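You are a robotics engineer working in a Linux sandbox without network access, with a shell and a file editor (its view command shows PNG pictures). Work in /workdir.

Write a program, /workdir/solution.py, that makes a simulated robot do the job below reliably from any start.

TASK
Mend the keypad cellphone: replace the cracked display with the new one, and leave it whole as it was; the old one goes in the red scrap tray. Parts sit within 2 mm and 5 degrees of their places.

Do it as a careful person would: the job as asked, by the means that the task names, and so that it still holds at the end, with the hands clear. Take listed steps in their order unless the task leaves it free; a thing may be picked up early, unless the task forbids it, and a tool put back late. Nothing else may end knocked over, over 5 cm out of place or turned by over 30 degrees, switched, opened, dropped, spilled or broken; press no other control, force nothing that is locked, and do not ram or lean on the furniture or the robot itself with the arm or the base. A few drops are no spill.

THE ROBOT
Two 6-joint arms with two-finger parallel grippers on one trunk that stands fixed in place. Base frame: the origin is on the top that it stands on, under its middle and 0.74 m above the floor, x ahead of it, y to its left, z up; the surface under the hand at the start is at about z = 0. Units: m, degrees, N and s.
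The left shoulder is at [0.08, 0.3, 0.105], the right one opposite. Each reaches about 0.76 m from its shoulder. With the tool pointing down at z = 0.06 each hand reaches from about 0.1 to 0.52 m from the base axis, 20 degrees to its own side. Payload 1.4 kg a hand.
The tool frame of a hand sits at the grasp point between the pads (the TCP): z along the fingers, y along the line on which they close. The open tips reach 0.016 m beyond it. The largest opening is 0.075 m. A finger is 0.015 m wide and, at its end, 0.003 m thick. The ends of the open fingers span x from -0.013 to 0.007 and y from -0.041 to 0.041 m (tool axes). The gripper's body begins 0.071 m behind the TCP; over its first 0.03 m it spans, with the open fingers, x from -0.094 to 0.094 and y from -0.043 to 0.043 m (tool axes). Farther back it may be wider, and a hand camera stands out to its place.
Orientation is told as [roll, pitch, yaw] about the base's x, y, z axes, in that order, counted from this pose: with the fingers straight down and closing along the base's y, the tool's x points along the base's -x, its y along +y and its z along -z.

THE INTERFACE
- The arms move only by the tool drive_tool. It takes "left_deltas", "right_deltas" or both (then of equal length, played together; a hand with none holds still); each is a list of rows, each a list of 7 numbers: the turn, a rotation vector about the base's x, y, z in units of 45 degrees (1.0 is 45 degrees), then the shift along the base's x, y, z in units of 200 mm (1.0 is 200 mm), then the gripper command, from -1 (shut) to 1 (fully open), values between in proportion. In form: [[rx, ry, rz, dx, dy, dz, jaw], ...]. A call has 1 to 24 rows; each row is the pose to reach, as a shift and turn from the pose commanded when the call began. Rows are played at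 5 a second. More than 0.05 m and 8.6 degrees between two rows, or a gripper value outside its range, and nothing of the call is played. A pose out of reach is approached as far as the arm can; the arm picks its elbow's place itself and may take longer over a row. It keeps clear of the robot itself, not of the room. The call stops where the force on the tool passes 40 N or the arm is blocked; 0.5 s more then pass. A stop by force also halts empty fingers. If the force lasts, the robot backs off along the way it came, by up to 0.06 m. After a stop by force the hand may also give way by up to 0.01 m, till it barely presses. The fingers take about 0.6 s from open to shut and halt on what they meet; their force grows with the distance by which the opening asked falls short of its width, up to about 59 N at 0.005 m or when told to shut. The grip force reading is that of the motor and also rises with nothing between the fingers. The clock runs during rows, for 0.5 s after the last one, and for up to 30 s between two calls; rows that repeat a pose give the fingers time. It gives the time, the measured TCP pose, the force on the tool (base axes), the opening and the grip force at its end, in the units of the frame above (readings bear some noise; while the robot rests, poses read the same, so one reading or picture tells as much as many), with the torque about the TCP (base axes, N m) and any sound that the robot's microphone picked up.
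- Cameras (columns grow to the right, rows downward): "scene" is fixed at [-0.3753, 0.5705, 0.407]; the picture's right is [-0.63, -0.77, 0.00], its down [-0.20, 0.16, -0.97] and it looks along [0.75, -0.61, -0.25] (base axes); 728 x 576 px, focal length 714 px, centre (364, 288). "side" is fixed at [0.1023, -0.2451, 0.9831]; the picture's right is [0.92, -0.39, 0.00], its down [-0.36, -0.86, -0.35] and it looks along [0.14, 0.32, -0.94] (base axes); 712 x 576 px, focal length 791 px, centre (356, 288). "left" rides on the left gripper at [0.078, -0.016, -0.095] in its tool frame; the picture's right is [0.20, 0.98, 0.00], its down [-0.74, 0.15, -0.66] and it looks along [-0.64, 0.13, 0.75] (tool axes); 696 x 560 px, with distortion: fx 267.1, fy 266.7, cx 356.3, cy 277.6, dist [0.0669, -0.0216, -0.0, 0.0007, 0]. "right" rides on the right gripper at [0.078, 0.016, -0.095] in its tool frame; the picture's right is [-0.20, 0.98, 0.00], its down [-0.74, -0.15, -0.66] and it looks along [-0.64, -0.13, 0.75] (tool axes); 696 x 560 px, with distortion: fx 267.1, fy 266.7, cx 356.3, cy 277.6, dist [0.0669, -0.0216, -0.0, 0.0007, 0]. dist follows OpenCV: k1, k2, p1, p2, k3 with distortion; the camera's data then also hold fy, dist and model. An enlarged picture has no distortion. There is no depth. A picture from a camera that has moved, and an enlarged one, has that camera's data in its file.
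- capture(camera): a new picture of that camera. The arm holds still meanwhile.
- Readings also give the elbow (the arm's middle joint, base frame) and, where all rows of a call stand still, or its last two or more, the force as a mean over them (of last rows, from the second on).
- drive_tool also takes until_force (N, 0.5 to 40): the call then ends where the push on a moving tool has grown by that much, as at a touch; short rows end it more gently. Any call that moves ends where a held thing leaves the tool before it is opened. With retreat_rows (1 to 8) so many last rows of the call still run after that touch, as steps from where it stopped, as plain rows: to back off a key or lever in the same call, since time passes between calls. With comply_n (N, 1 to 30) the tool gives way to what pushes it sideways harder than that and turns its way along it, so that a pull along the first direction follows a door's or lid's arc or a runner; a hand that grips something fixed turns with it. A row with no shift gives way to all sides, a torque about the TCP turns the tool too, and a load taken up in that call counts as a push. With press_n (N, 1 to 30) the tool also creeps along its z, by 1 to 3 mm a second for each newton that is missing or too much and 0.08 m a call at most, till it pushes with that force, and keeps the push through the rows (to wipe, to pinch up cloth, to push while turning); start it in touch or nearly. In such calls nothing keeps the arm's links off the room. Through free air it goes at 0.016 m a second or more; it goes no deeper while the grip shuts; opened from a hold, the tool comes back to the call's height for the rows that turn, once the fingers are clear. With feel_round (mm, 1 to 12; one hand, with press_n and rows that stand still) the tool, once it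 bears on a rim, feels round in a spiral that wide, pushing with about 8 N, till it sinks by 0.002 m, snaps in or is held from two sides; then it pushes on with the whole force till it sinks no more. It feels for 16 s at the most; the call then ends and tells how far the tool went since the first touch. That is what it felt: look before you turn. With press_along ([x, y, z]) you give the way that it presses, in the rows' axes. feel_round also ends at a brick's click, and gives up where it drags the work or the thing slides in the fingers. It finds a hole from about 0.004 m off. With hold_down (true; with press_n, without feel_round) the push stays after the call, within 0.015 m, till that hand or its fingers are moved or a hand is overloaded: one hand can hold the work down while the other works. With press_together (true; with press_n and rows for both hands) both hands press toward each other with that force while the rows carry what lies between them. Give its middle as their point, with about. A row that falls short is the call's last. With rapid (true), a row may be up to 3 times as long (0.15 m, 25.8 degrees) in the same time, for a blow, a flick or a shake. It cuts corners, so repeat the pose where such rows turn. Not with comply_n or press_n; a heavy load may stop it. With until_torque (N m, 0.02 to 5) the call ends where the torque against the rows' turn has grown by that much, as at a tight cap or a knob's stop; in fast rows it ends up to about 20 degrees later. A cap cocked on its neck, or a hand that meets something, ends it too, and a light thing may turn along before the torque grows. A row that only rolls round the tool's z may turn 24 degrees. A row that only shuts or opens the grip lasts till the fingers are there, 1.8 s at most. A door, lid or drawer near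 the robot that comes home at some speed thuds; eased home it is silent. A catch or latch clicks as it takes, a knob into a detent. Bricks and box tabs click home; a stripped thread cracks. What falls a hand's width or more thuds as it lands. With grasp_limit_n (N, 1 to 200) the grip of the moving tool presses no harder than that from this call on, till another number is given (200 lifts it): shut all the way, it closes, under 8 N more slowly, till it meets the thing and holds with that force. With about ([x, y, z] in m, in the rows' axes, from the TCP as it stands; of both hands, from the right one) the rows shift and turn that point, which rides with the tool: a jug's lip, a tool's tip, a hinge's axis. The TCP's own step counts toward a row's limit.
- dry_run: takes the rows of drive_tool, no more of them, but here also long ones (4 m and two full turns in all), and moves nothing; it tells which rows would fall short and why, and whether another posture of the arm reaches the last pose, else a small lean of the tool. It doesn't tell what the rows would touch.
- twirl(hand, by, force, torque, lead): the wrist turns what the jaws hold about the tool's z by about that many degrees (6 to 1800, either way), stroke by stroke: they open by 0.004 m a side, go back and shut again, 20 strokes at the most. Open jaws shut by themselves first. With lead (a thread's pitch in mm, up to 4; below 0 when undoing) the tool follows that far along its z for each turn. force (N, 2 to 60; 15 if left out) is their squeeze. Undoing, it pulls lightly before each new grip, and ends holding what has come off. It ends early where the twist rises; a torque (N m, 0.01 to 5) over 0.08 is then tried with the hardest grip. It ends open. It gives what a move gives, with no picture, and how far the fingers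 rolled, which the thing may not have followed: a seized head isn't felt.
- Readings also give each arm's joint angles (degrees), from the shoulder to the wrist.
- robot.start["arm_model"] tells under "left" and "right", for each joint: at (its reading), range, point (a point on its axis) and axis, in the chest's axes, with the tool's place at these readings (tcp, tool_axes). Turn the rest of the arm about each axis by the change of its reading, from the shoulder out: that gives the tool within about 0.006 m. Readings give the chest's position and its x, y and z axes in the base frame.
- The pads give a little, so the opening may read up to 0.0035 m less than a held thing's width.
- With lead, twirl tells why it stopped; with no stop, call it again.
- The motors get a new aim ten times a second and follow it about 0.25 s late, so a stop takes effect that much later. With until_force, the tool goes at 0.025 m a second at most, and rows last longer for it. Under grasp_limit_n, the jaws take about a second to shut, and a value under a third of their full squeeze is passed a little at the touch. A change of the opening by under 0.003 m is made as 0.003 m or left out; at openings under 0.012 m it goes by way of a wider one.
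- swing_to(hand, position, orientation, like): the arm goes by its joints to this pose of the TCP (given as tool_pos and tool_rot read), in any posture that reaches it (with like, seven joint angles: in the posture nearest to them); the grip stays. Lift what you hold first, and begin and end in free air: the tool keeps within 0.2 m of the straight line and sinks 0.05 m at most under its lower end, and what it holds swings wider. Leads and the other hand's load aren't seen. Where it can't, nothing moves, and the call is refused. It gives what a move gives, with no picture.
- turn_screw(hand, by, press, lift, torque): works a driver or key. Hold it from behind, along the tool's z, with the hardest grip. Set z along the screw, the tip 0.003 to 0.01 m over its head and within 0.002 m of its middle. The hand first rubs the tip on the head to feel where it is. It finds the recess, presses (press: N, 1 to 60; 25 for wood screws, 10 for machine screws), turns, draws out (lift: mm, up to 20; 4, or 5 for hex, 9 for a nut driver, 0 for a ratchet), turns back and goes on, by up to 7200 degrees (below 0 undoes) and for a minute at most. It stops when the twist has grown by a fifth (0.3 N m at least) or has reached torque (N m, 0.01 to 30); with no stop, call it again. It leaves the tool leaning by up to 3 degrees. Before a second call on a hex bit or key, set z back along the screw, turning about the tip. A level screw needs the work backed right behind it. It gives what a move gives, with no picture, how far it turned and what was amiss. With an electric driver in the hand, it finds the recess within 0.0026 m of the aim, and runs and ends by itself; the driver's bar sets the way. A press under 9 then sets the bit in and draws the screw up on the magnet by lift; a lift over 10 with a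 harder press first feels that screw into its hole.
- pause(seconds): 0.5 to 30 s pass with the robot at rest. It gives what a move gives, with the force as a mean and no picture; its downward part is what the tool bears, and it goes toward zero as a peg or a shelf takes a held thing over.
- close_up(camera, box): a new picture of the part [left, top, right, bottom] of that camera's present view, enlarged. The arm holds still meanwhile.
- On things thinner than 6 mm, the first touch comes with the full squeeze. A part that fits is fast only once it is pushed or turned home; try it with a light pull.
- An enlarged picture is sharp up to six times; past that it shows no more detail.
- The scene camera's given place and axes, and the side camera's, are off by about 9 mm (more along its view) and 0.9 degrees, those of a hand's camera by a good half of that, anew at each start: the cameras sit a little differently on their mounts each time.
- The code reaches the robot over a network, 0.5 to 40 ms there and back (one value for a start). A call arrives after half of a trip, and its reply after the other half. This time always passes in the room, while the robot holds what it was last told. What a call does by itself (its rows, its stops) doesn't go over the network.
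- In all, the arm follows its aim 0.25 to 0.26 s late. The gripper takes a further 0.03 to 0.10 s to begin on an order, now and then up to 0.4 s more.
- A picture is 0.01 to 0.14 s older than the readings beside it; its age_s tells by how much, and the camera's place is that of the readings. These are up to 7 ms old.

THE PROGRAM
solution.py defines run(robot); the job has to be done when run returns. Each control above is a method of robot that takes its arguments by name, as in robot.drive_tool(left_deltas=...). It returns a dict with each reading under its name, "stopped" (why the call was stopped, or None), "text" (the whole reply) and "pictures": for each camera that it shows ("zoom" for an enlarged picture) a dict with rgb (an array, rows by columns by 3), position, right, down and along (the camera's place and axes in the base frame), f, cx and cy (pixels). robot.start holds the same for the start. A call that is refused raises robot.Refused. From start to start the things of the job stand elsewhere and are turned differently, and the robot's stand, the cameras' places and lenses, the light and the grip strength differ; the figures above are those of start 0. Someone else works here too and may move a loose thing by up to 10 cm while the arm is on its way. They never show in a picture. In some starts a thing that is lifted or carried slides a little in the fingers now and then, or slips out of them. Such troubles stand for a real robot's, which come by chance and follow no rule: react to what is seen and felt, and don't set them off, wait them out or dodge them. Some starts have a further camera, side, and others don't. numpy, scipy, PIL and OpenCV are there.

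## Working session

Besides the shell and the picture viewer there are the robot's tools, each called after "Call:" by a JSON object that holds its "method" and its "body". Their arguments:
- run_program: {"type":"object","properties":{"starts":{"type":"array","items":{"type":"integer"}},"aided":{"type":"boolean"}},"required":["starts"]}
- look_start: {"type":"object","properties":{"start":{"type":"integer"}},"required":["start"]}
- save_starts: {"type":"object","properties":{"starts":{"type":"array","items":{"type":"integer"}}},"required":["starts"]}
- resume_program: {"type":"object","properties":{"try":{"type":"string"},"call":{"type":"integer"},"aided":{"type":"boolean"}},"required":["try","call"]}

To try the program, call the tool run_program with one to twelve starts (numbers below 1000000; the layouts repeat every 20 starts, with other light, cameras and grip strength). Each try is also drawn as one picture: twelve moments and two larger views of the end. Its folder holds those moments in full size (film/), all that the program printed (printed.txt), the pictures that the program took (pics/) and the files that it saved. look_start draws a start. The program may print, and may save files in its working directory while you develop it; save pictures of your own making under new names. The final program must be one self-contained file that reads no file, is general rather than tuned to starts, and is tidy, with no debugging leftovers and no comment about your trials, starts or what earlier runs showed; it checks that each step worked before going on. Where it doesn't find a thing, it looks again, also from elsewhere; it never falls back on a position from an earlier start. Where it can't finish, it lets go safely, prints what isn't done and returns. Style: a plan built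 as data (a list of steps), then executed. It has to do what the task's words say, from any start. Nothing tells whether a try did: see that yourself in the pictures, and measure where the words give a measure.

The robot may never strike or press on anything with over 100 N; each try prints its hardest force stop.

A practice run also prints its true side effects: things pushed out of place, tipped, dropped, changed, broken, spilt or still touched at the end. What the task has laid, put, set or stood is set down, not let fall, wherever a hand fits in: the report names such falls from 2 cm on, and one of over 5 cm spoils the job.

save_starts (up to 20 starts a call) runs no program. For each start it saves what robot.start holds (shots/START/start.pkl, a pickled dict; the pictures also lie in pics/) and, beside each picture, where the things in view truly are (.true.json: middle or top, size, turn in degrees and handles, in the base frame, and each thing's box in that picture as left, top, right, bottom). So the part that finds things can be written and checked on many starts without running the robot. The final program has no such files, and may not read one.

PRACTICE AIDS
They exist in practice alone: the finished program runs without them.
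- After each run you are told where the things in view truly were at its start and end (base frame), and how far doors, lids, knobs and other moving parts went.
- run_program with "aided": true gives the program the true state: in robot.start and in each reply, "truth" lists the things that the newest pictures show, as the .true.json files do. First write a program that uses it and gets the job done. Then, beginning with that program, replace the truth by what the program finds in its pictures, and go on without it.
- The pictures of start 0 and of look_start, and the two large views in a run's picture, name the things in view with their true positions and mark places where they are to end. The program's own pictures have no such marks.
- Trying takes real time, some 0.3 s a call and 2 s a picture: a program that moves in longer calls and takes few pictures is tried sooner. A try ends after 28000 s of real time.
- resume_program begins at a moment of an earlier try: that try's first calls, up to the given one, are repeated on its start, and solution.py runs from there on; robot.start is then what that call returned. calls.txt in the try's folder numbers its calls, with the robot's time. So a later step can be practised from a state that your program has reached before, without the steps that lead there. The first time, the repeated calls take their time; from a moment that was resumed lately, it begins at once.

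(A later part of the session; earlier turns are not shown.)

```bash
cd /workdir; awk '$1>=14 && $1<=42 || $1>=70 && $1<=77' runs/018_start2/log.txt | grep -v truth | cut -c1-170; awk '$1>=148 && $1<=161' runs/018_start11/log.txt | cut -c1-250 | head -40
```

```text
  14   search q14 phone 0.18/555 moved [119.14 17.84 -25.14 -4.66 -4.55 143.98] at [411.13 234.58 -25.14 -4.66 -4.55 88.38] 1.8s
  14   search q14 ribbed rest 0.95/244 moved [69.60 -51.61 -6.15 -8.56 1.05 -38.52] at [325.84 236.21 -6.15 -8.56 1.05 -94.12] 0.5s
  15   search q15 ribbed rest 0.97/244 moved [-0.19 -0.36 0.37 0.00 -0.09 0.00] at [325.55 236.42 -5.72 -8.55 0.96 -94.10] 0.4s
  16    l 9x[-24.30 -136.91 0.00 0.16 0.16 -29.40]  T [306.10 186.10 132.20 0.20 -0.30 -85.10] F [1.5, -0.8, 0.6] gap 75.0  
  17   search q17 phone 0.46/624 moved [153.09 15.04 -19.55 -8.76 4.27 -9.61] at [334.16 34.86 -19.55 -8.76 4.27 -94.71] 1.7s
  18   search q18 phone 0.69/625 moved [0.72 1.19 0.06 1.87 0.54 0.33] at [335.29 34.06 -19.72 -6.87 4.85 -94.47] 1.3s
  19    l 9x[-91.13 -107.27 -2.20 0.33 0.15 -29.90]  T [214.20 78.20 128.50 -0.10 0.40 -114.90] F [-0.7, 3.6, -1.4] gap 75.0  
  20   search q20 phone 0.51/652 moved [-29.45 156.59 -13.79 -1.09 7.16 20.51] at [368.63 38.98 -13.79 -1.09 7.16 -94.39] 1.5s
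  21   search q21 phone 0.60/647 moved [-0.25 -1.10 0.65 -1.96 0.09 0.09] at [367.56 39.23 -13.09 -3.04 7.25 -94.30] 1.2s
  22    l 7x[-84.22 -39.00 1.50 -0.39 0.15 -20.10]  T [130.20 39.90 130.40 0.20 -0.10 -135.10] F [-0.6, 2.6, -1.2] gap 75.0  
  23   search q23 phone 0.33/409 moved [185.35 -184.49 -0.79 -6.72 -3.60 133.06] at [-131.32 39.75 -0.79 -6.72 -3.60 -2.04] 1.5s
  24   search q24 phone 0.32/408 moved [-8.86 -6.54 -8.59 -8.30 -0.21 -0.50] at [-139.93 32.55 -9.10 -14.99 -3.87 -2.52] 1.1s
  25    l 24x[151.07 414.97 -0.40 0.07 0.25 110.10]  T [279.90 455.60 129.60 0.20 0.40 -24.30] F [-2.3, -2.3, -2.2] gap 75.0  
  26    l 2x[0.00 0.00 0.00 0.00 0.00 0.00]  T [280.00 455.70 129.70 0.20 0.40 -24.40] F [-2.7, -2.3, -0.8] gap 75.0  
  27   search q27 phone 0.25/486 moved [70.56 -144.09 13.78 -9.88 6.62 -147.06] at [284.74 295.33 13.78 -9.88 6.62 -171.46] 1.4s
  28    l 8x[-84.90 78.13 0.30 -0.28 -0.35 24.40]  T [196.50 532.80 128.60 -0.10 -0.10 0.10] F [0.0, -1.0, -0.9] gap 75.0  
  29   search q29 phone 0.06/511 moved [175.95 -195.50 15.99 -1.76 15.83 -46.15] at [372.79 337.61 15.99 -1.76 15.83 -46.05] 1.5s
  29 -- inspect left spare part's rest t=49.7
  30    l 24x[198.36 -323.79 0.77 0.53 -1.08 -75.09]  T [398.00 210.20 130.10 0.90 -1.20 -75.60] F [-4.0, 1.0, -2.7] gap 75.0  
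  31    l 23x[-238.74 -307.61 0.63 -0.64 -0.72 -61.46]  T [156.90 -97.40 131.90 1.90 -1.70 -137.10] F [-0.5, 4.3, -1.6] gap 75.0  
  32   search q32 spare part's rest 1.00/100 moved [50.32 3.85 -2.57 6.31 -5.37 -3.83] at [196.79 -110.30 -3.91 5.48 -5.21 48.64] 0.2s
  33   search q33 new display 1.00/138 moved [0.57 0.53 1.65 0.02 -0.44 179.92] at [196.93 -111.31 9.73 -5.47 4.76 -131.40] 0.3s
  33 == put_aside back cover  t=61.8
  33 -- take_out back cover t=61.8
  33 -- grasp left back cover phone t=61.8
  34    l 13x[184.04 126.79 -55.81 9.00 4.75 42.77]  T [341.70 30.20 76.30 -6.00 5.00 -94.90] F [0.2, -1.1, 1.9] gap 55.0  
  35   search q35 phone 0.40/556 moved [-4.81 23.75 22.25 -10.14 1.46 0.25] at [361.70 35.16 -0.13 -17.01 6.33 -94.40] 2.2s
  35 !! Lost('the phone is not where it was')
  35 == recover  t=65.6
  35 -- find_again phone t=65.6
  35 -- find   t=65.6
  36    l 8x[-87.45 82.17 53.70 -5.92 -5.10 -9.37]  T [252.20 110.10 128.80 -0.70 -0.60 -102.90] F [2.3, -3.6, 1.3] gap 55.0  
  37   search q37 phone 0.58/531 moved [46.03 117.03 2.10 1.53 0.31 8.57] at [355.75 39.92 -16.98 -2.97 6.39 -94.48] 1.9s
  38   search q38 phone 0.64/540 moved [0.91 -0.11 0.16 -1.49 0.22 0.09] at [355.57 39.01 -16.92 -4.44 6.61 -94.41] 1.6s
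  39    l 8x[-95.43 -62.20 1.20 0.24 -0.90 -26.12]  T [157.80 47.50 130.20 0.30 -0.10 -129.70] F [-1.0, 3.8, -1.4] gap 55.0  
  40   search q40 phone 0.21/528 moved [101.84 -132.41 0.24 -0.23 -1.37 125.20] at [-9.10 53.12 0.14 7.15 0.25 -4.46] 1.7s
  41    l 13x[157.56 164.50 -0.20 0.18 0.27 50.68]  T [315.60 213.90 129.00 0.00 0.70 -78.30] F [1.4, -1.2, 0.8] gap 55.0  
  42   search q42 phone 0.47/377 moved [182.82 -21.37 -1.34 -0.81 0.29 -15.95] at [331.14 31.17 -19.78 -7.51 3.79 -94.38] 1.7s
  70   search q70 phone 0.43/380 moved [14.24 0.18 -1.67 0.23 -0.36 0.03] at [211.46 194.63 57.30 10.72 -0.49 -90.76] 1.2s
  71    r 23x[183.52 -354.15 -1.59 -0.12 -0.11 -95.10]  T [341.28 -349.72 129.39 0.10 0.40 39.70] F [0.4, 0.8, 0.6] gap 75.0  
  72   search q72 phone 0.29/508 moved [145.24 35.08 -9.07 -2.57 11.37 -32.90] at [430.55 -230.07 -15.16 -3.20 11.94 6.68] 1.5s
  73   search q73 phone 0.24/511 moved [-7.24 -10.00 1.14 -9.83 0.44 0.10] at [425.01 -240.71 -12.00 -13.01 12.38 6.75] 1.3s
  73 == put_aside back cover  t=141.7
  73 -- take_out back cover t=141.7
  73 -- grasp left back cover phone t=141.7
  74    l 24x[196.81 -390.93 -45.29 -3.13 6.10 -76.81]  T [394.10 142.20 83.60 -5.50 2.20 -77.40] F [-4.2, 3.1, -1.7] gap 55.0  
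  75    l 11x[-54.20 -114.94 -10.12 0.73 1.25 -17.21]  T [339.30 27.90 74.40 -7.00 3.40 -94.60] F [-4.0, 5.6, -2.0] gap 55.0  
  76   search q76 phone 0.61/595 moved [-5.40 28.91 24.66 2.07 1.35 -0.19] at [363.02 33.28 2.68 -5.48 5.53 -94.56] 1.6s
  76 !! Trouble("the phone is out of the left hand's reach")
  76 == recover  t=152.8
  76 == put_aside back cover  t=152.8
  76 -- take_out back cover t=152.8
  76 -- grasp left back cover phone t=152.8
  77    l 5x[28.11 0.21 1.69 0.01 -3.93 -0.07]  T [362.80 28.10 77.10 -3.70 3.60 -93.90] F [-0.9, 1.1, -0.3] gap 55.0  
 148    l 10x[3.07 0.70 2.86 -0.65 -0.43 0.55]  T [355.40 -3.80 44.90 -2.40 -0.80 -90.40] F [2.3, -1.9, -0.1] gap 41.1  
 149   track q149 phone 0.95/686 moved [0.40 -0.43 0.69 0.05 -0.05 0.02] at [354.12 12.84 0.79 -2.14 -1.05 -90.37] 0.1s
 150    l 10x[0.06 -0.42 -3.14 -0.18 -0.18 0.02]  T [355.80 -4.70 42.40 -2.00 -1.00 -90.30] F [3.8, -4.4, 0.6] gap 41.1  
 151   track q151 phone 0.93/654 moved [-0.14 0.24 -0.01 -0.04 0.03 -0.01] at [354.36 12.97 0.77 -2.18 -1.02 -90.38] 0.1s
 152    l 10x[-0.01 0.22 -0.61 -0.01 0.11 -0.05]  T [355.80 -4.40 42.20 -2.20 -1.00 -90.20] F [-2.4, 3.0, -1.3] gap 41.1  
 153   track q153 phone 0.94/654 moved [-0.02 0.05 -0.31 -0.03 0.05 0.01] at [354.40 12.99 0.46 -2.21 -0.97 -90.38] 0.1s
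 154    l 10x[0.02 0.03 -0.72 0.02 0.00 -0.11]  T [355.00 -4.20 41.30 -2.10 -0.90 -90.40] F [4.7, -5.5, 2.1] gap 41.1  
 155   track q155 phone 0.95/649 moved [0.00 0.24 0.08 0.01 -0.07 -0.02] at [354.64 12.99 0.53 -2.20 -1.04 -90.39] 0.1s
 156    l 3x[0.00 0.00 0.00 0.00 0.00 0.00] {'grasp_limit_n': 20} T [355.80 -5.10 42.00 -2.00 -1.20 -90.30] F [-0.7, 0.0, 0.6] gap 34.1  
 157    l 7x[-0.48 1.41 15.99 0.00 0.00 0.00]  SEAT [0.63 0.16 14.91 0.10 -0.20 -0.01] F [-0.6, -0.7, -0.6] gap 23.4 stopped in row 7 (left hand): the held thing left the tool; the commanded pose is now the measured one ['stopped in row 7 (left hand)
 157 !! Lost('the cracked display slipped from the fingers')
 157 truth new display [285.0, -150.0, 14.0] -76.0 0; grey chassis [258.0, 393.0, 6.0] -90.0 0; red back cover [424.0, 236.0, 10.0] 90.0 0; cracked display [350.0, -6.0, 27.0] -103.0 5; spare part rest [285.0, -150.0, 6.0] -76.0 0; red scrap tray [41
 157 == recover  t=266.2
 158    l 5x[0.00 0.00 23.63 -0.00 -0.00 0.00]  T [356.60 -5.90 81.80 -1.70 -1.50 -90.30] F [-4.5, 4.4, -3.3] gap 0.0  
 158 -- find_again cracked display t=267.8
 158 -- find   t=267.8
 159    l 10x[-108.48 112.13 48.20 1.25 -1.90 -15.51]  T [247.60 104.80 128.30 -0.40 -0.50 -105.10] F [2.2, -2.5, 1.2] gap 0.0  
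 160   search q160 cracked display 0.77/162 moved [84.00 124.90 18.81 -5.05 -1.71 1.30] at [346.97 -8.57 17.34 -7.01 -3.16 -103.74] 0.4s
 160   search q160 cracked display 0.77/162 moved [82.50 123.49 6.62 -5.33 -1.30 1.32] at [346.07 -6.73 19.16 -7.29 -2.75 -103.73] 0.4s
 160   search q160 cracked display 0.78/162 moved [81.83 122.91 -6.62 -5.62 -1.59 1.13] at [345.72 -5.91 19.91 -7.57 -3.05 -103.91] 0.4s
 161   search q161 cracked display 1.00/162 moved [0.10 -0.51 -0.06 0.48 1.68 0.44] at [345.20 -5.89 19.93 -7.10 -1.33 -103.69] 0.2s
 161 truth new display [285.0, -150.0, 14.0] -76.0 0; long green board [350.0, 236.0, 13.0] 90.0 0; grey chassis [258.0, 393.0, 6.0] -90.0 0; red back cover [424.0, 236.0, 10.0] 90.0 0; cracked display [350.0, -6.0, 27.0] -103.0 5; red scrap tray [41
 161 == discard cracked display t=270.3
 161 -- pick_up cracked display right t=270.3
 161 !! Trouble('the cracked display lies out of reach')
 161 truth new display [285.0, -150.0, 14.0] -76.0 0; long green board [350.0, 236.0, 13.0] 90.0 0; grey chassis [258.0, 393.0, 6.0] -90.0 0; red back cover [424.0, 236.0, 10.0] 90.0 0; cracked display [350.0, -6.0, 27.0] -103.0 5; red scrap tray [41
 161 == recover  t=270.3
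 161 truth new display [285.0, -150.0, 14.0] -76.0 0; long green board [350.0, 236.0, 13.0] 90.0 0; grey chassis [258.0, 393.0, 6.0] -90.0 0; red back cover [424.0, 236.0, 10.0] 90.0 0; cracked display [350.0, -6.0, 27.0] -103.0 5; red scrap tray [41
 161 == discard cracked display t=270.3
 161 -- pick_up cracked display right t=270.3
 161 !! Trouble('the cracked display lies out of reach')
 161 truth new display [285.0, -150.0, 14.0] -76.0 0; long green board [350.0, 236.0, 13.0] 90.0 0; grey chassis [258.0, 393.0, 6.0] -90.0 0; red back cover [424.0, 236.0, 10.0] 90.0 0; cracked display [350.0, -6.0, 27.0] -103.0 5; red scrap tray [41
 161 == recover  t=270.3
 161 truth new display [285.0, -150.0, 14.0] -76.0 0; long green board [350.0, 236.0, 13.0] 90.0 0; grey chassis [258.0, 393.0, 6.0] -90.0 0; red back cover [424.0, 236.0, 10.0] 90.0 0; cracked display [350.0, -6.0, 27.0] -103.0 5; red scrap tray [41
 161 == discard cracked display t=270.3
 161 -- pick_up cracked display right t=270.3
 161 !! Trouble('the cracked display lies out of reach')
 161 truth new display [285.0, -150.0, 14.0] -76.0 0; long green board [350.0, 236.0, 13.0] 90.0 0; grey chassis [258.0, 393.0, 6.0] -90.0 0; red back cover [424.0, 236.0, 10.0] 90.0 0; cracked display [350.0, -6.0, 27.0] -103.0 5; red scrap tray [41
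 161 == recover  t=270.3
 161 truth new display [285.0, -150.0, 14.0] -76.0 0; long green board [350.0, 236.0, 13.0] 90.0 0; grey chassis [258.0, 393.0, 6.0] -90.0 0; red back cover [424.0, 236.0, 10.0] 90.0 0; cracked display [350.0, -6.0, 27.0] -103.0 5; red scrap tray [41
```

```bash
cd /workdir; grep -E 'MISS|HOLD' runs/018_start17/log.txt | awk '$1>=190 && $1<=330' | cut -c1-130; awk '$1>=214 && $1<=232' runs/018_start17/log.txt | cut -c1-190
```

```text
 194 HOLD new display [-1.02 0.26 -2.19 -1.25 -0.26 0.26]
 202 MISS new display [1.57 -2.13 5.52 0.58 -0.03 0.47] hold [-0.85 0.21 -2.47 -1.42 -0.10 -0.02]
 204 MISS new display [-0.08 -0.31 4.39 0.35 -0.30 1.13] hold [-0.90 0.22 -2.40 -1.61 0.03 -0.06]
 207 MISS new display [-0.21 -0.32 1.44 0.27 -0.38 1.09] hold [-0.93 0.22 -2.26 -1.54 0.11 0.00]
 209 MISS new display [-0.33 -1.40 3.01 -0.47 0.08 -0.10] hold [-0.91 0.22 -2.38 -1.40 0.02 0.01]
 211 MISS new display [0.60 -0.72 4.08 0.02 0.23 -0.28] hold [-0.90 0.20 -2.35 -1.43 0.04 -0.05]
 213 MISS new display [0.20 0.10 4.61 0.07 0.12 -0.21] hold [-0.87 0.20 -2.44 -1.32 -0.02 0.01]
 216 MISS new display [-0.14 0.05 1.54 0.16 -0.11 -0.16] hold [-0.86 0.19 -2.43 -1.32 0.04 0.01]
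 218 MISS new display [-1.16 0.66 5.28 0.07 0.00 0.14] hold [-0.87 0.24 -2.43 -1.52 -0.02 -0.02]
 220 MISS new display [0.31 0.06 4.23 0.05 -0.15 -0.03] hold [-0.86 0.24 -2.43 -1.46 -0.02 -0.04]
 223 MISS new display [0.64 0.43 1.62 0.24 -0.28 0.03] hold [-0.86 0.23 -2.45 -1.56 0.02 -0.10]
 225 MISS new display [0.12 -0.45 5.21 -0.09 0.31 -0.12] hold [-0.88 0.19 -2.39 -1.42 -0.05 -0.09]
 228 MISS new display [0.53 -0.06 1.56 -0.07 0.12 -0.14] hold [-0.90 0.21 -2.35 -1.45 0.07 -0.06]
 230 MISS new display [-0.15 -0.19 3.54 -0.13 0.10 -0.00] hold [-0.95 0.21 -2.28 -1.54 0.11 -0.08]
 233 MISS new display [-0.41 -0.31 1.54 -0.18 0.06 -0.02] hold [-0.96 0.21 -2.31 -1.40 0.08 -0.03]
 235 MISS new display [0.34 -0.38 6.97 0.21 -0.11 -0.02] hold [-0.89 0.25 -2.42 -1.63 -0.04 -0.12]
 238 MISS new display [0.24 -0.26 1.45 0.09 -0.29 -0.03] hold [-0.95 0.19 -2.26 -1.50 0.12 -0.08]
 240 MISS new display [0.76 0.73 5.71 0.37 0.40 -0.24] hold [-0.88 0.26 -2.37 -1.53 -0.04 -0.09]
 242 MISS new display [-0.65 0.00 3.66 -0.21 0.02 0.15] hold [-0.95 0.22 -2.33 -1.51 0.08 -0.08]
 245 MISS new display [-0.86 -0.15 1.59 -0.23 -0.07 0.04] hold [-0.93 0.26 -2.32 -1.44 0.10 0.02]
 247 MISS new display [0.41 -1.27 3.14 -0.09 0.09 -0.30] hold [-0.93 0.20 -2.29 -1.44 0.09 -0.03]
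 249 MISS new display [-1.10 0.40 3.27 0.27 0.13 0.32] hold [-0.87 0.25 -2.43 -1.77 0.03 -0.29]
 251 MISS new display [0.76 -0.23 3.79 -0.13 -0.29 0.12] hold [-0.92 0.21 -2.34 -1.57 0.06 -0.14]
 254 MISS new display [1.34 1.09 1.76 -0.11 -0.37 0.24] hold [-0.88 0.24 -2.40 -1.58 0.05 -0.14]
 256 MISS new display [-0.28 -0.47 2.99 -0.47 0.26 -0.10] hold [-0.92 0.21 -2.33 -1.33 0.06 0.01]
 258 MISS new display [-0.27 -0.09 1.65 -0.10 0.06 0.09] hold [-0.88 0.19 -2.37 -1.55 0.07 -0.14]
 260 MISS new display [-0.73 -0.23 3.28 -0.35 0.20 -0.02] hold [-0.94 0.20 -2.29 -1.39 0.10 -0.03]
 263 MISS new display [-0.44 0.19 1.60 -0.09 -0.06 0.06] hold [-0.89 0.21 -2.35 -1.46 0.08 -0.12]
 265 MISS new display [-0.67 -0.63 3.88 -0.17 0.16 0.01] hold [-0.85 0.26 -2.43 -1.54 0.02 -0.13]
 268 MISS new display [0.40 0.34 1.65 -0.11 -0.04 -0.02] hold [-0.87 0.20 -2.41 -1.44 0.04 -0.09]
 270 MISS new display [-0.05 0.02 4.23 -0.11 0.13 0.04] hold [-0.90 0.22 -2.36 -1.57 0.06 -0.15]
 273 MISS new display [0.01 0.12 1.55 -0.11 -0.10 -0.00] hold [-0.93 0.19 -2.27 -1.47 0.15 -0.12]
 275 MISS new display [0.05 -0.61 4.66 -0.08 0.40 -0.27] hold [-0.90 0.21 -2.35 -1.43 0.05 -0.09]
 278 MISS new display [-0.50 -0.49 1.50 0.09 0.26 -0.14] hold [-0.93 0.22 -2.30 -1.54 0.10 -0.14]
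 280 MISS new display [-0.28 -0.49 4.39 -0.10 0.26 -0.28] hold [-0.90 0.22 -2.38 -1.34 0.03 -0.03]
 283 MISS new display [0.24 0.06 1.54 0.26 -0.01 -0.15] hold [-0.87 0.21 -2.43 -1.49 0.06 -0.14]
 285 MISS new display [-1.00 -0.09 3.90 -0.31 0.00 -0.02] hold [-0.89 0.22 -2.42 -1.36 0.05 0.01]
 288 MISS new display [-0.99 -0.19 1.57 -0.03 -0.15 0.10] hold [-0.93 0.22 -2.27 -1.61 0.14 -0.11]
 290 MISS new display [1.09 -0.77 6.55 0.05 0.21 -0.35] hold [-0.90 0.23 -2.35 -1.50 -0.03 -0.10]
 292 MISS new display [-0.84 -0.48 2.65 -0.24 -0.12 0.06] hold [-0.94 0.23 -2.29 -1.46 0.09 -0.10]
 294 MISS new display [-0.98 -0.10 1.59 -0.08 -0.18 0.08] hold [-0.97 0.26 -2.29 -1.57 0.11 -0.04]
 296 MISS new display [0.29 -0.42 5.51 0.02 0.27 -0.19] hold [-0.98 0.26 -2.26 -1.57 0.00 -0.10]
 299 MISS new display [0.01 -0.60 1.50 -0.26 0.28 -0.12] hold [-1.00 0.19 -2.21 -1.44 0.11 -0.14]
 301 MISS new display [0.35 -0.75 3.13 0.09 0.28 0.05] hold [-0.93 0.21 -2.39 -1.55 0.01 -0.15]
 304 MISS new display [0.36 -0.58 1.52 0.15 0.09 0.17] hold [-0.93 0.20 -2.35 -1.56 0.06 -0.24]
 306 MISS new display [-0.21 -0.06 4.92 -0.15 0.01 0.29] hold [-0.94 0.23 -2.32 -1.52 -0.04 -0.08]
 309 MISS new display [-0.43 -0.18 1.58 -0.14 -0.25 0.30] hold [-0.94 0.16 -2.33 -1.38 0.04 -0.10]
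 311 MISS new display [0.07 -0.34 4.43 0.11 0.02 0.14] hold [-0.95 0.19 -2.32 -1.45 0.03 -0.15]
 314 MISS new display [0.30 -0.09 2.09 0.22 -0.12 0.14] hold [-0.93 0.23 -2.35 -1.45 0.01 -0.15]
 316 MISS new display [-0.99 -0.23 3.65 -0.39 0.28 0.26] hold [-0.94 0.22 -2.31 -1.40 -0.02 -0.08]
 319 MISS new display [-0.65 0.13 1.67 -0.25 0.23 0.31] hold [-0.93 0.22 -2.32 -1.53 0.03 -0.13]
 321 MISS new display [-0.17 -0.19 3.69 0.16 0.03 0.09] hold [-0.95 0.23 -2.33 -1.62 0.03 -0.20]
 324 MISS new display [-0.03 -0.05 1.52 0.24 -0.17 -0.01] hold [-0.92 0.22 -2.35 -1.54 0.07 -0.11]
 214    l 20x[-0.71 0.11 -10.58 0.00 0.00 0.00] {'until_force': 5} SEAT [-0.25 0.11 1.40 0.27 0.02 -0.21] F [-1.7, 1.6, 1.6] gap 34.4 stopped in row 12 (left hand): the force on the tool cha
 215    l 20x[-0.71 0.11 -10.58 0.00 0.00 0.00] {'until_force': 5} SEAT [-0.51 0.49 1.51 0.17 -0.08 -0.11] F [1.1, -2.6, 3.4] gap 34.4 stopped in row 4 (left hand): the force on the tool cha
 216   search q216 new display 0.99/129 moved [0.00 0.00 -0.01 -0.00 -0.06 -0.00] at [306.11 51.24 25.95 -2.38 0.46 -88.21] 0.1s
 216   track q216 phone 0.92/484 moved [-0.35 0.43 -0.04 0.01 -0.03 0.05] at [304.36 69.30 1.61 -2.54 0.58 -88.05] 0.1s
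 216 MISS new display [-0.14 0.05 1.54 0.16 -0.11 -0.16] hold [-0.86 0.19 -2.43 -1.32 0.04 0.01]
 217    l 10x[0.05 -0.10 1.91 0.06 0.10 0.10]  SEAT [-0.50 -0.08 5.04 -0.15 -0.01 -0.06] F [-0.2, -0.8, 1.3] gap 34.4  
 218   search q218 new display 1.00/129 moved [0.00 0.01 -0.01 0.21 0.05 0.03] at [306.14 51.56 29.44 -2.48 0.62 -88.08] 0.2s
 218   track q218 phone 0.93/488 moved [0.64 -0.69 -0.24 -0.01 0.04 -0.16] at [303.69 68.63 1.40 -2.54 0.61 -88.22] 0.0s
 218 MISS new display [-1.16 0.66 5.28 0.07 0.00 0.14] hold [-0.87 0.24 -2.43 -1.52 -0.02 -0.02]
 219    l 10x[-0.46 -0.95 -1.08 -0.01 0.03 -0.08]  SEAT [0.28 0.16 4.37 0.07 -0.19 -0.07] F [-0.2, -0.7, 0.7] gap 34.4  
 220   search q220 new display 0.99/129 moved [-0.01 -0.01 0.01 -0.07 0.01 0.03] at [305.62 50.12 28.55 -2.54 0.43 -88.26] 0.3s
 220   track q220 phone 0.93/486 moved [-0.02 0.07 0.14 -0.05 -0.03 -0.02] at [303.76 68.66 1.54 -2.59 0.58 -88.24] 0.1s
 220 MISS new display [0.31 0.06 4.23 0.05 -0.15 -0.03] hold [-0.86 0.24 -2.43 -1.46 -0.02 -0.04]
 221    l 20x[-0.72 0.05 -10.20 0.00 0.00 0.00] {'until_force': 5} SEAT [0.24 0.32 2.03 0.25 -0.16 0.07] F [-0.2, 0.2, 0.5] gap 34.4 stopped in row 10 (left hand): the force on the tool chan
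 222    l 20x[-0.72 0.05 -10.20 0.00 0.00 0.00] {'until_force': 5} SEAT [0.54 0.31 2.04 0.25 -0.16 0.07] F [-1.0, 0.2, 0.3] gap 34.4 stopped in row 9 (left hand): the force on the tool chang
 223   search q223 new display 0.99/129 moved [0.01 0.03 0.02 0.10 -0.04 0.06] at [305.81 49.91 26.37 -2.24 0.39 -88.10] 0.2s
 223   track q223 phone 0.93/485 moved [-0.12 -0.07 0.46 0.11 0.08 0.11] at [303.70 68.78 2.00 -2.48 0.66 -88.13] 0.1s
 223 MISS new display [0.64 0.43 1.62 0.24 -0.28 0.03] hold [-0.86 0.23 -2.45 -1.56 0.02 -0.10]
 224    l 10x[-0.16 0.33 1.85 0.19 0.18 -0.02]  SEAT [-0.25 -0.26 4.68 -0.05 0.23 -0.15] F [-1.0, -0.6, 1.4] gap 34.4  
 225   search q225 new display 1.00/129 moved [0.00 -0.00 -0.06 -0.15 0.07 -0.01] at [305.22 50.74 29.41 -2.68 0.95 -88.31] 0.3s
 225   track q225 phone 0.93/484 moved [-0.36 0.15 -0.59 -0.11 -0.01 -0.04] at [303.81 69.15 1.42 -2.59 0.65 -88.18] 0.1s
 225 MISS new display [0.12 -0.45 5.21 -0.09 0.31 -0.12] hold [-0.88 0.19 -2.39 -1.42 -0.05 -0.09]
 226    l 20x[-0.81 0.15 -11.18 0.00 0.00 0.00] {'until_force': 5} SEAT [0.47 -0.01 1.93 -0.09 0.30 -0.02] F [-0.1, -0.3, 1.7] gap 34.4 stopped in row 10 (left hand): the force on the tool c
 227    l 20x[-0.81 0.15 -11.18 0.00 0.00 0.00] {'until_force': 5} SEAT [0.88 -0.43 1.92 -0.09 0.21 -0.13] F [-1.1, -0.9, 1.0] gap 34.4 stopped in row 6 (left hand): the force on the tool ch
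 228   search q228 new display 1.00/129 moved [0.05 -0.01 -0.05 0.04 -0.12 -0.04] at [305.11 49.97 26.06 -2.65 0.73 -88.34] 0.2s
 228   track q228 phone 0.93/484 moved [0.41 -0.37 0.29 0.02 -0.04 -0.03] at [303.47 68.72 1.72 -2.57 0.61 -88.20] 0.0s
 228 MISS new display [0.53 -0.06 1.56 -0.07 0.12 -0.14] hold [-0.90 0.21 -2.35 -1.45 0.07 -0.06]
 229    l 10x[0.06 0.34 1.89 -0.06 -0.04 0.08]  SEAT [-0.18 0.04 3.76 -0.17 0.11 0.06] F [0.2, -0.6, 1.0] gap 34.4  
 230   search q230 new display 0.99/129 moved [0.06 0.03 -0.07 0.09 -0.04 0.03] at [305.32 50.60 28.19 -2.66 0.69 -88.11] 0.1s
 230   track q230 phone 0.94/484 moved [0.04 0.26 0.15 0.05 -0.03 0.09] at [303.74 68.69 1.86 -2.52 0.59 -88.10] 0.0s
 230 MISS new display [-0.15 -0.19 3.54 -0.13 0.10 -0.00] hold [-0.95 0.21 -2.28 -1.54 0.11 -0.08]
 231    l 20x[-0.70 0.11 -9.51 0.00 0.00 0.00] {'until_force': 5} SEAT [-0.34 -0.47 1.52 -0.03 0.10 -0.10] F [-1.6, 1.8, 0.9] gap 34.4 stopped in row 8 (left hand): the force on the tool cha
 232    l 20x[-0.70 0.11 -9.51 0.00 0.00 0.00] {'until_force': 5} SEAT [-0.24 -0.57 1.51 -0.03 0.10 -0.10] F [-1.6, 2.7, 0.0] gap 34.4 stopped in row 6 (left hand): the force on the tool cha
```

```bash
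cd /workdir; ls; ls runs | tail -30; wc -l src/*; cat dev/mk.sh
```

```text
__pycache__
dev
pics
runs
shots
solution.py
src
start0
v
011_start5
011_start8
012_start0
012_start11
012_start6
013_start0
013_start11
013_start13
013_start6
014_start11
014_start13
015_start11
015_start12
015_start6
016_start11
016_start12
017_start0
017_start11
017_start12
017_start6
018_start1
018_start10
018_start11
018_start12
018_start16
018_start17
018_start2
018_start4
018_start6
018_start9
   84 src/a_geometry.py
  206 src/b_shapes.py
  167 src/c_vision.py
  218 src/d_arm.py
   55 src/e_things.py
  398 src/f_job.py
 1128 total
#!/bin/bash
cd /workdir; cat src/[a-y]_*.py dev/debug.py "$@" > solution.py; python3 -m py_compile solution.py && wc -l solution.py
```

```bash
cd /workdir; cat src/a_geometry.py src/d_arm.py
```

```text
"""Replace the cracked display of a keypad phone that lies face down in a vice.

Lengths are in millimetres and angles in degrees.  Each hand finds things with its own camera, by
fitting edge models to its pictures, and looks again as it comes near, because the arm's readings
are off by an amount that changes with its posture.  The left hand works on the phone; what it
cannot reach is passed to or from the right hand by way of the bench.
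"""
import contextlib
import copy
import functools
import itertools
from dataclasses import dataclass

import cv2
import numpy as np
from scipy.spatial import ConvexHull
from scipy.spatial.transform import Rotation

norm = np.linalg.norm


class Trouble(Exception):
    """A step did not have the effect that it should."""


class Lost(Trouble):
    """A thing is not where it should be."""

    def __init__(self, thing, how="is not where it was"):
        super().__init__(f"the {thing.name} {how}")
        self.thing = thing


# ---------------------------------------------------------------------------------- rigid motions

def pose(x=0.0, y=0.0, z=0.0, roll=0.0, pitch=0.0, yaw=0.0):
    frame = np.eye(4)
    frame[:3, :3] = Rotation.from_euler("xyz", [roll, pitch, yaw], degrees=True).as_matrix()
    frame[:3, 3] = x, y, z
    return frame


def inv(frame):
    return np.linalg.inv(frame)


def apply(frame, points):
    return np.asarray(points, float) @ frame[:3, :3].T + frame[:3, 3]


def twist(motion):
    """The frame for a shift and a rotation vector."""
    frame = np.eye(4)
    frame[:3, :3] = Rotation.from_rotvec(motion[3:], degrees=True).as_matrix()
    frame[:3, 3] = motion[:3]
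    return frame


def offset(goal, now=np.eye(4)):
    """The shift and rotation vector, in the outer axes, that take one frame to another."""
    turn = Rotation.from_matrix(goal[:3, :3] @ now[:3, :3].T).as_rotvec(degrees=True)
    return np.r_[goal[:3, 3] - now[:3, 3], turn]


def rigid(axes, origin):
    """The frame with these (rounded) axes."""
    frame = np.eye(4)
    frame[:3, :3] = Rotation.from_matrix(np.transpose(axes)).as_matrix()
    frame[:3, 3] = origin
    return frame


def heading(frame):
    return np.degrees(np.arctan2(frame[1, 0], frame[0, 0]))


def wrap(angle):
    return (angle + 180) % 360 - 180


DOWN = pose(pitch=180)  # the tool's axes when it points down with no yaw
HALF_TURN = pose(yaw=180)


# ------------------------------------------------------------------------------------------- arms

TIPS = 16  # from the grasp point to the ends of the fingers
WIDE = 75
# Rows of (height, roll) by which the tool comes down on a pose.  They free each joint and stop it
# from the same side every time, so that its friction always leaves about the same lag.
SWING = ((6, 0.75), (10, 1.5), (10, 1.5), (8, 0.75), (6, 0), (4, 0), (2.5, 0), (1, 0), (0, 0), (0, 0))
SCATTER_OF_ARM = np.array([0.9, 0.9, 1.5, 0.3, 0.3, 0.3])  # misses under this are partly chance


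class Chain:
    """Kinematics of one arm, from the robot's own description of it."""

    def __init__(self, model, chest):
        live = [i for i, axis in enumerate(model["axis"]) if any(axis)]
        self.zero, axes, points, self.range = (np.array(model[key])[live] for key in ("at", "axis", "point", "range"))
        self.axes = axes / norm(axes, axis=1)[:, None]
        self.points = (points + chest) * 1000
        self.tool = rigid(model["tool_axes"], np.add(model["tcp"], chest) * 1000)

    @property
    def foot(self):
        return self.points[0, :2]

    def forward(self, joints):
        """The tool's frame and its change per degree of each joint."""
        frame, axes, points = np.eye(4), [], []
        for axis, point, angle in zip(self.axes, self.points, joints - self.zero):
            axes.append(frame[:3, :3] @ axis)
            points.append(apply(frame, point))
            link = np.eye(4)
            link[:3, :3] = cv2.Rodrigues(axis * np.radians(angle))[0]
            link[:3, 3] = point - link[:3, :3] @ point
            frame = frame @ link
        frame = frame @ self.tool
        sweep = np.radians(np.cross(axes, frame[:3, 3] - points))
        return frame, np.c_[sweep, axes].T

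    def polar(self, frame):
        """Bearing, radius and height of a frame about the arm's foot, and its roll, pitch and yaw there."""
        x, y = frame[:2, 3] - self.foot
        bearing = np.degrees(np.arctan2(y, x))
        yaw, pitch, roll = Rotation.from_matrix((pose(yaw=-bearing) @ frame)[:3, :3]).as_euler("zyx", degrees=True)
        return np.array([bearing, np.hypot(x, y), frame[2, 3], roll, pitch, yaw])

    def frame(self, bearing, radius, z, roll=0, pitch=0, yaw=0):
        return pose(*self.foot, yaw=bearing) @ pose(radius, 0, z, roll=roll) @ pose(pitch=pitch) @ pose(yaw=yaw)

    def reaches(self, goal, margin=4):
        """Whether the tool can take a pose in which it points about downward."""
        bearing, *_, yaw = self.polar(goal @ DOWN)
        joints = np.array([bearing, 15, 100, 65, 90, yaw])
        joints[[0, 5]] *= np.sign(self.axes[[0, 5], 2])
        for _ in range(25):
            frame, slope = self.forward(joints)
            step = np.linalg.solve(slope, offset(goal, frame))
            joints = joints + step / max(1, abs(step).max() / 20)
            if abs(step).max() < 0.01:
                return all((joints > self.range[:, 0] + margin) & (joints < self.range[:, 1] - margin))
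        return False

    def leaned(self, goal):
        """The goal, with the tool leaning outward by as much as it takes to reach it."""
        place = self.polar(goal @ DOWN)
        for lean in range(35):
            leaning = self.frame(*place - (0, 0, 0, 0, lean, 0)) @ DOWN
            if self.reaches(leaning, margin=1):
                return leaning
        raise Trouble("a place is out of the arm's reach")


class Arm:
    """An arm with its gripper and its camera, and the part that it holds."""

    def __init__(self, robot, side):
        self.robot, self.side = robot, side
        self.chain = Chain(robot.start["arm_model"][side], robot.start["chest position"])
        self.outward = np.sign(self.chain.foot[1])
        self.opening, self.part, self.hold, self.sounds = WIDE, None, None, ""
        self.bias = np.zeros(3)
        self.level = self.chain.frame(0, 0, 0)  # a frame that lies on the bench, as this arm reads it
        self.read(robot.start)
        picture = robot.start["pictures"][side]
        self.lens = {key: picture[key] for key in ("f", "cx", "cy", "dist")}
        self.size = np.array(picture["rgb"].shape[1::-1])
        camera = rigid([picture[axis] for axis in ("right", "down", "along")], np.multiply(picture["position"], 1000))
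        self.mount = inv(self.tool) @ camera

    def read(self, reply):
        position = np.multiply(reply[self.side + "_tool_pos"], 1000) + self.bias
        self.tool = pose(*position, *reply[self.side + "_tool_rot"]) @ DOWN
        self.gap = reply[self.side + "_finger_gap"] * 1000
        self.sounds += "".join(line for line in reply["text"].splitlines() if "heard" in line)

    def rebase(self, shift):
        """Add a shift to every position that this arm reads."""
        self.bias, self.chain.points = self.bias + shift, self.chain.points + shift
        self.tool, self.level, self.chain.tool = (pose(*shift) @ each for each in (self.tool, self.level, self.chain.tool))

    def bench_at(self, frame):
        """The frame on the bench that lies under a frame and has its heading."""
        bearing, radius, *_, yaw = self.chain.polar(pose(*frame[:2, 3], yaw=heading(frame)))
        return self.chain.frame(bearing, radius, *self.chain.polar(self.level)[2:5], yaw)

    def radial(self):
        """The level direction from the arm's foot to the tool."""
        away = np.r_[self.tool[:2, 3] - self.chain.foot, 0]
        return away / norm(away)

    def drive(self, motions, **options):
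        """Play shifts and turns, each counted from the present aim; tell why the call was stopped, if it was."""
        rows = [[*(motion[3:] / 45), *(motion[:3] / 200), 2 * self.opening / WIDE - 1] for motion in motions]
        reply = self.robot.drive_tool(**{self.side + "_deltas": np.array(rows).tolist()}, **options)
        self.read(reply)
        if self.part and self.gap < self.part.size[1] - 6:
            part, self.part = self.part, None
            part.frame = self.bench_at(self.tool @ self.hold)
            raise Lost(part, "slipped from the fingers")
        return reply["stopped"]

    def glide(self, motions):
        """Play motions that should meet nothing."""
        stopped = self.drive(motions)
        if stopped:
            raise Trouble(f"the {self.side} arm was {stopped}")

    def move(self, goal):
        """Go through free air, swinging about the foot."""
        start, end = self.chain.polar(self.tool @ DOWN), self.chain.polar(self.chain.leaned(goal) @ DOWN)
        sweep = np.radians(abs(end[0] - start[0])) * max(start[1], end[1])
        turn = norm([*(end - start)[3:5], (end - start)[[0, 5]].sum()])
        count = int(max(np.hypot(sweep, norm((end - start)[1:3])) / 22, turn / 5, 2)) + 1
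        shares = np.r_[np.linspace(0, 1, count + 1), 1, 1]
        path = [self.chain.frame(*start + (end - start) * share ** 2 * (3 - 2 * share)) @ DOWN for share in shares]
        for first in range(0, len(path) - 1, 24):
            self.glide([offset(frame, path[first]) for frame in path[first + 1:first + 25]])

    def approach(self, goal):
        """Come down on a pose nearby, as exactly as the arm can."""
        miss = offset(self.chain.leaned(goal), self.tool)
        if norm(miss[:3]) > 25 or norm(miss[3:]) > 6:
            raise Trouble(f"the {self.side} hand is far from its goal")
        miss *= 1 - 0.5 / (1 + (miss / SCATTER_OF_ARM) ** 2)
        self.glide([miss + np.r_[0, 0, height, roll * self.radial()] for height, roll in SWING])

    def lift(self, height):
        """Draw the hand back along its fingers; friction would swing it outward as it starts."""
        goal, up, inward = self.tool @ pose(z=-height), -self.tool[:3, 2], -1.5 * self.radial()
        self.glide([np.r_[up * height * share + inward * min(5 * share, 1), 0, 0, 0]
                    for share in (0.06, 0.12, 0.25, 0.4, 0.6, 0.85, 1)])
        if self.tool[2, 3] < goal[2, 3] - 6:  # it had been pressing down
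            self.move(goal)

    def touch(self, depth, force=5):
        """Sink along the fingers until something bears the hand; tell whether it does."""
        start, step = self.tool, np.r_[self.tool[:3, 2], 0, 0, 0] * min(depth, 25) / 20
        for _ in range(8):
            before = self.tool
            stopped = self.drive([step * row for row in range(1, 21)], until_force=force)
            if stopped and before[2, 3] - self.tool[2, 3] < 1.5:
                return True
            if not stopped and start[2, 3] - self.tool[2, 3] > depth - 3:
                break
        return False

    @property
    def cruising_height(self):
        """High enough to clear what is on the bench; a part is carried no higher than that."""
        return self.level[2, 3] + (66 if self.part else 80)

    def rise(self):
        if self.tool[2, 3] < self.cruising_height - 3:
            self.move(pose(z=self.cruising_height - self.tool[2, 3]) @ self.tool)

    def travel(self, goal):
        """Go to a pose, or to above it if it is low."""
        self.rise()
        self.move(pose(z=max(self.cruising_height - goal[2, 3], 0)) @ goal)

    def overlook(self, bearing, radius=270):
        """Go to where the camera looks down on the bench and across it."""
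        self.travel(self.chain.frame(bearing, radius, 130, yaw=-60 * self.outward) @ DOWN)

    def park(self):
        if self.outward * self.chain.polar(self.tool)[0] < 0 or self.tool[2, 3] < 110:
            self.overlook(10 * self.outward)

    def jaws(self, opening, **options):
        self.opening = opening
        self.drive(np.zeros((3, 6)), **options)

    def look(self, points=None):
        """A picture of the hand's camera: enlarged to these points, or else whole."""
        if points is None:
            picture = self.robot.capture(camera=self.side)["pictures"][self.side]
        else:
            local = apply(inv(self.tool @ self.mount), points)
            rays = local[:, :2] / np.maximum(local[:, 2:], 10)
            rays *= 1 + self.lens["dist"][0] * np.minimum((rays ** 2).sum(1, keepdims=True), 1)
            pixels = rays * self.lens["f"] + (self.lens["cx"], self.lens["cy"])
            low = np.clip(pixels.min(0), 0, self.size - 60)
            corners = [int(edge) for edge in (*low, *np.clip(pixels.max(0), low + 60, self.size))]
            picture = self.robot.close_up(camera=self.side, box=corners)["pictures"]["zoom"]
        return View(picture, self.tool @ self.mount, gripper(round(self.gap, 1)).placed(self.tool))

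    def calibrate(self):
        """Find how the camera sits on the hand, from a picture of the open fingers."""
        for bearing, radius in ((0, 270), (-15, 230), (15, 200)):
            self.move(self.chain.frame(bearing * self.outward, radius, 130) @ DOWN)
            view = self.look(apply(self.tool, cuboid((40, 110, 50), 4) - (5, 0, 32)))
            view.blinds = Shape()
            fit = view.track(gripper(round(self.gap, 1)), self.tool, (6, 6, 6, 0.4, 0.4, 0.4), within=9)
            if fit.share > 0.8:
                self.mount = inv(fit.frame) @ view.camera
                return
        raise Trouble(f"the {self.side} camera does not show the fingers clearly")
```

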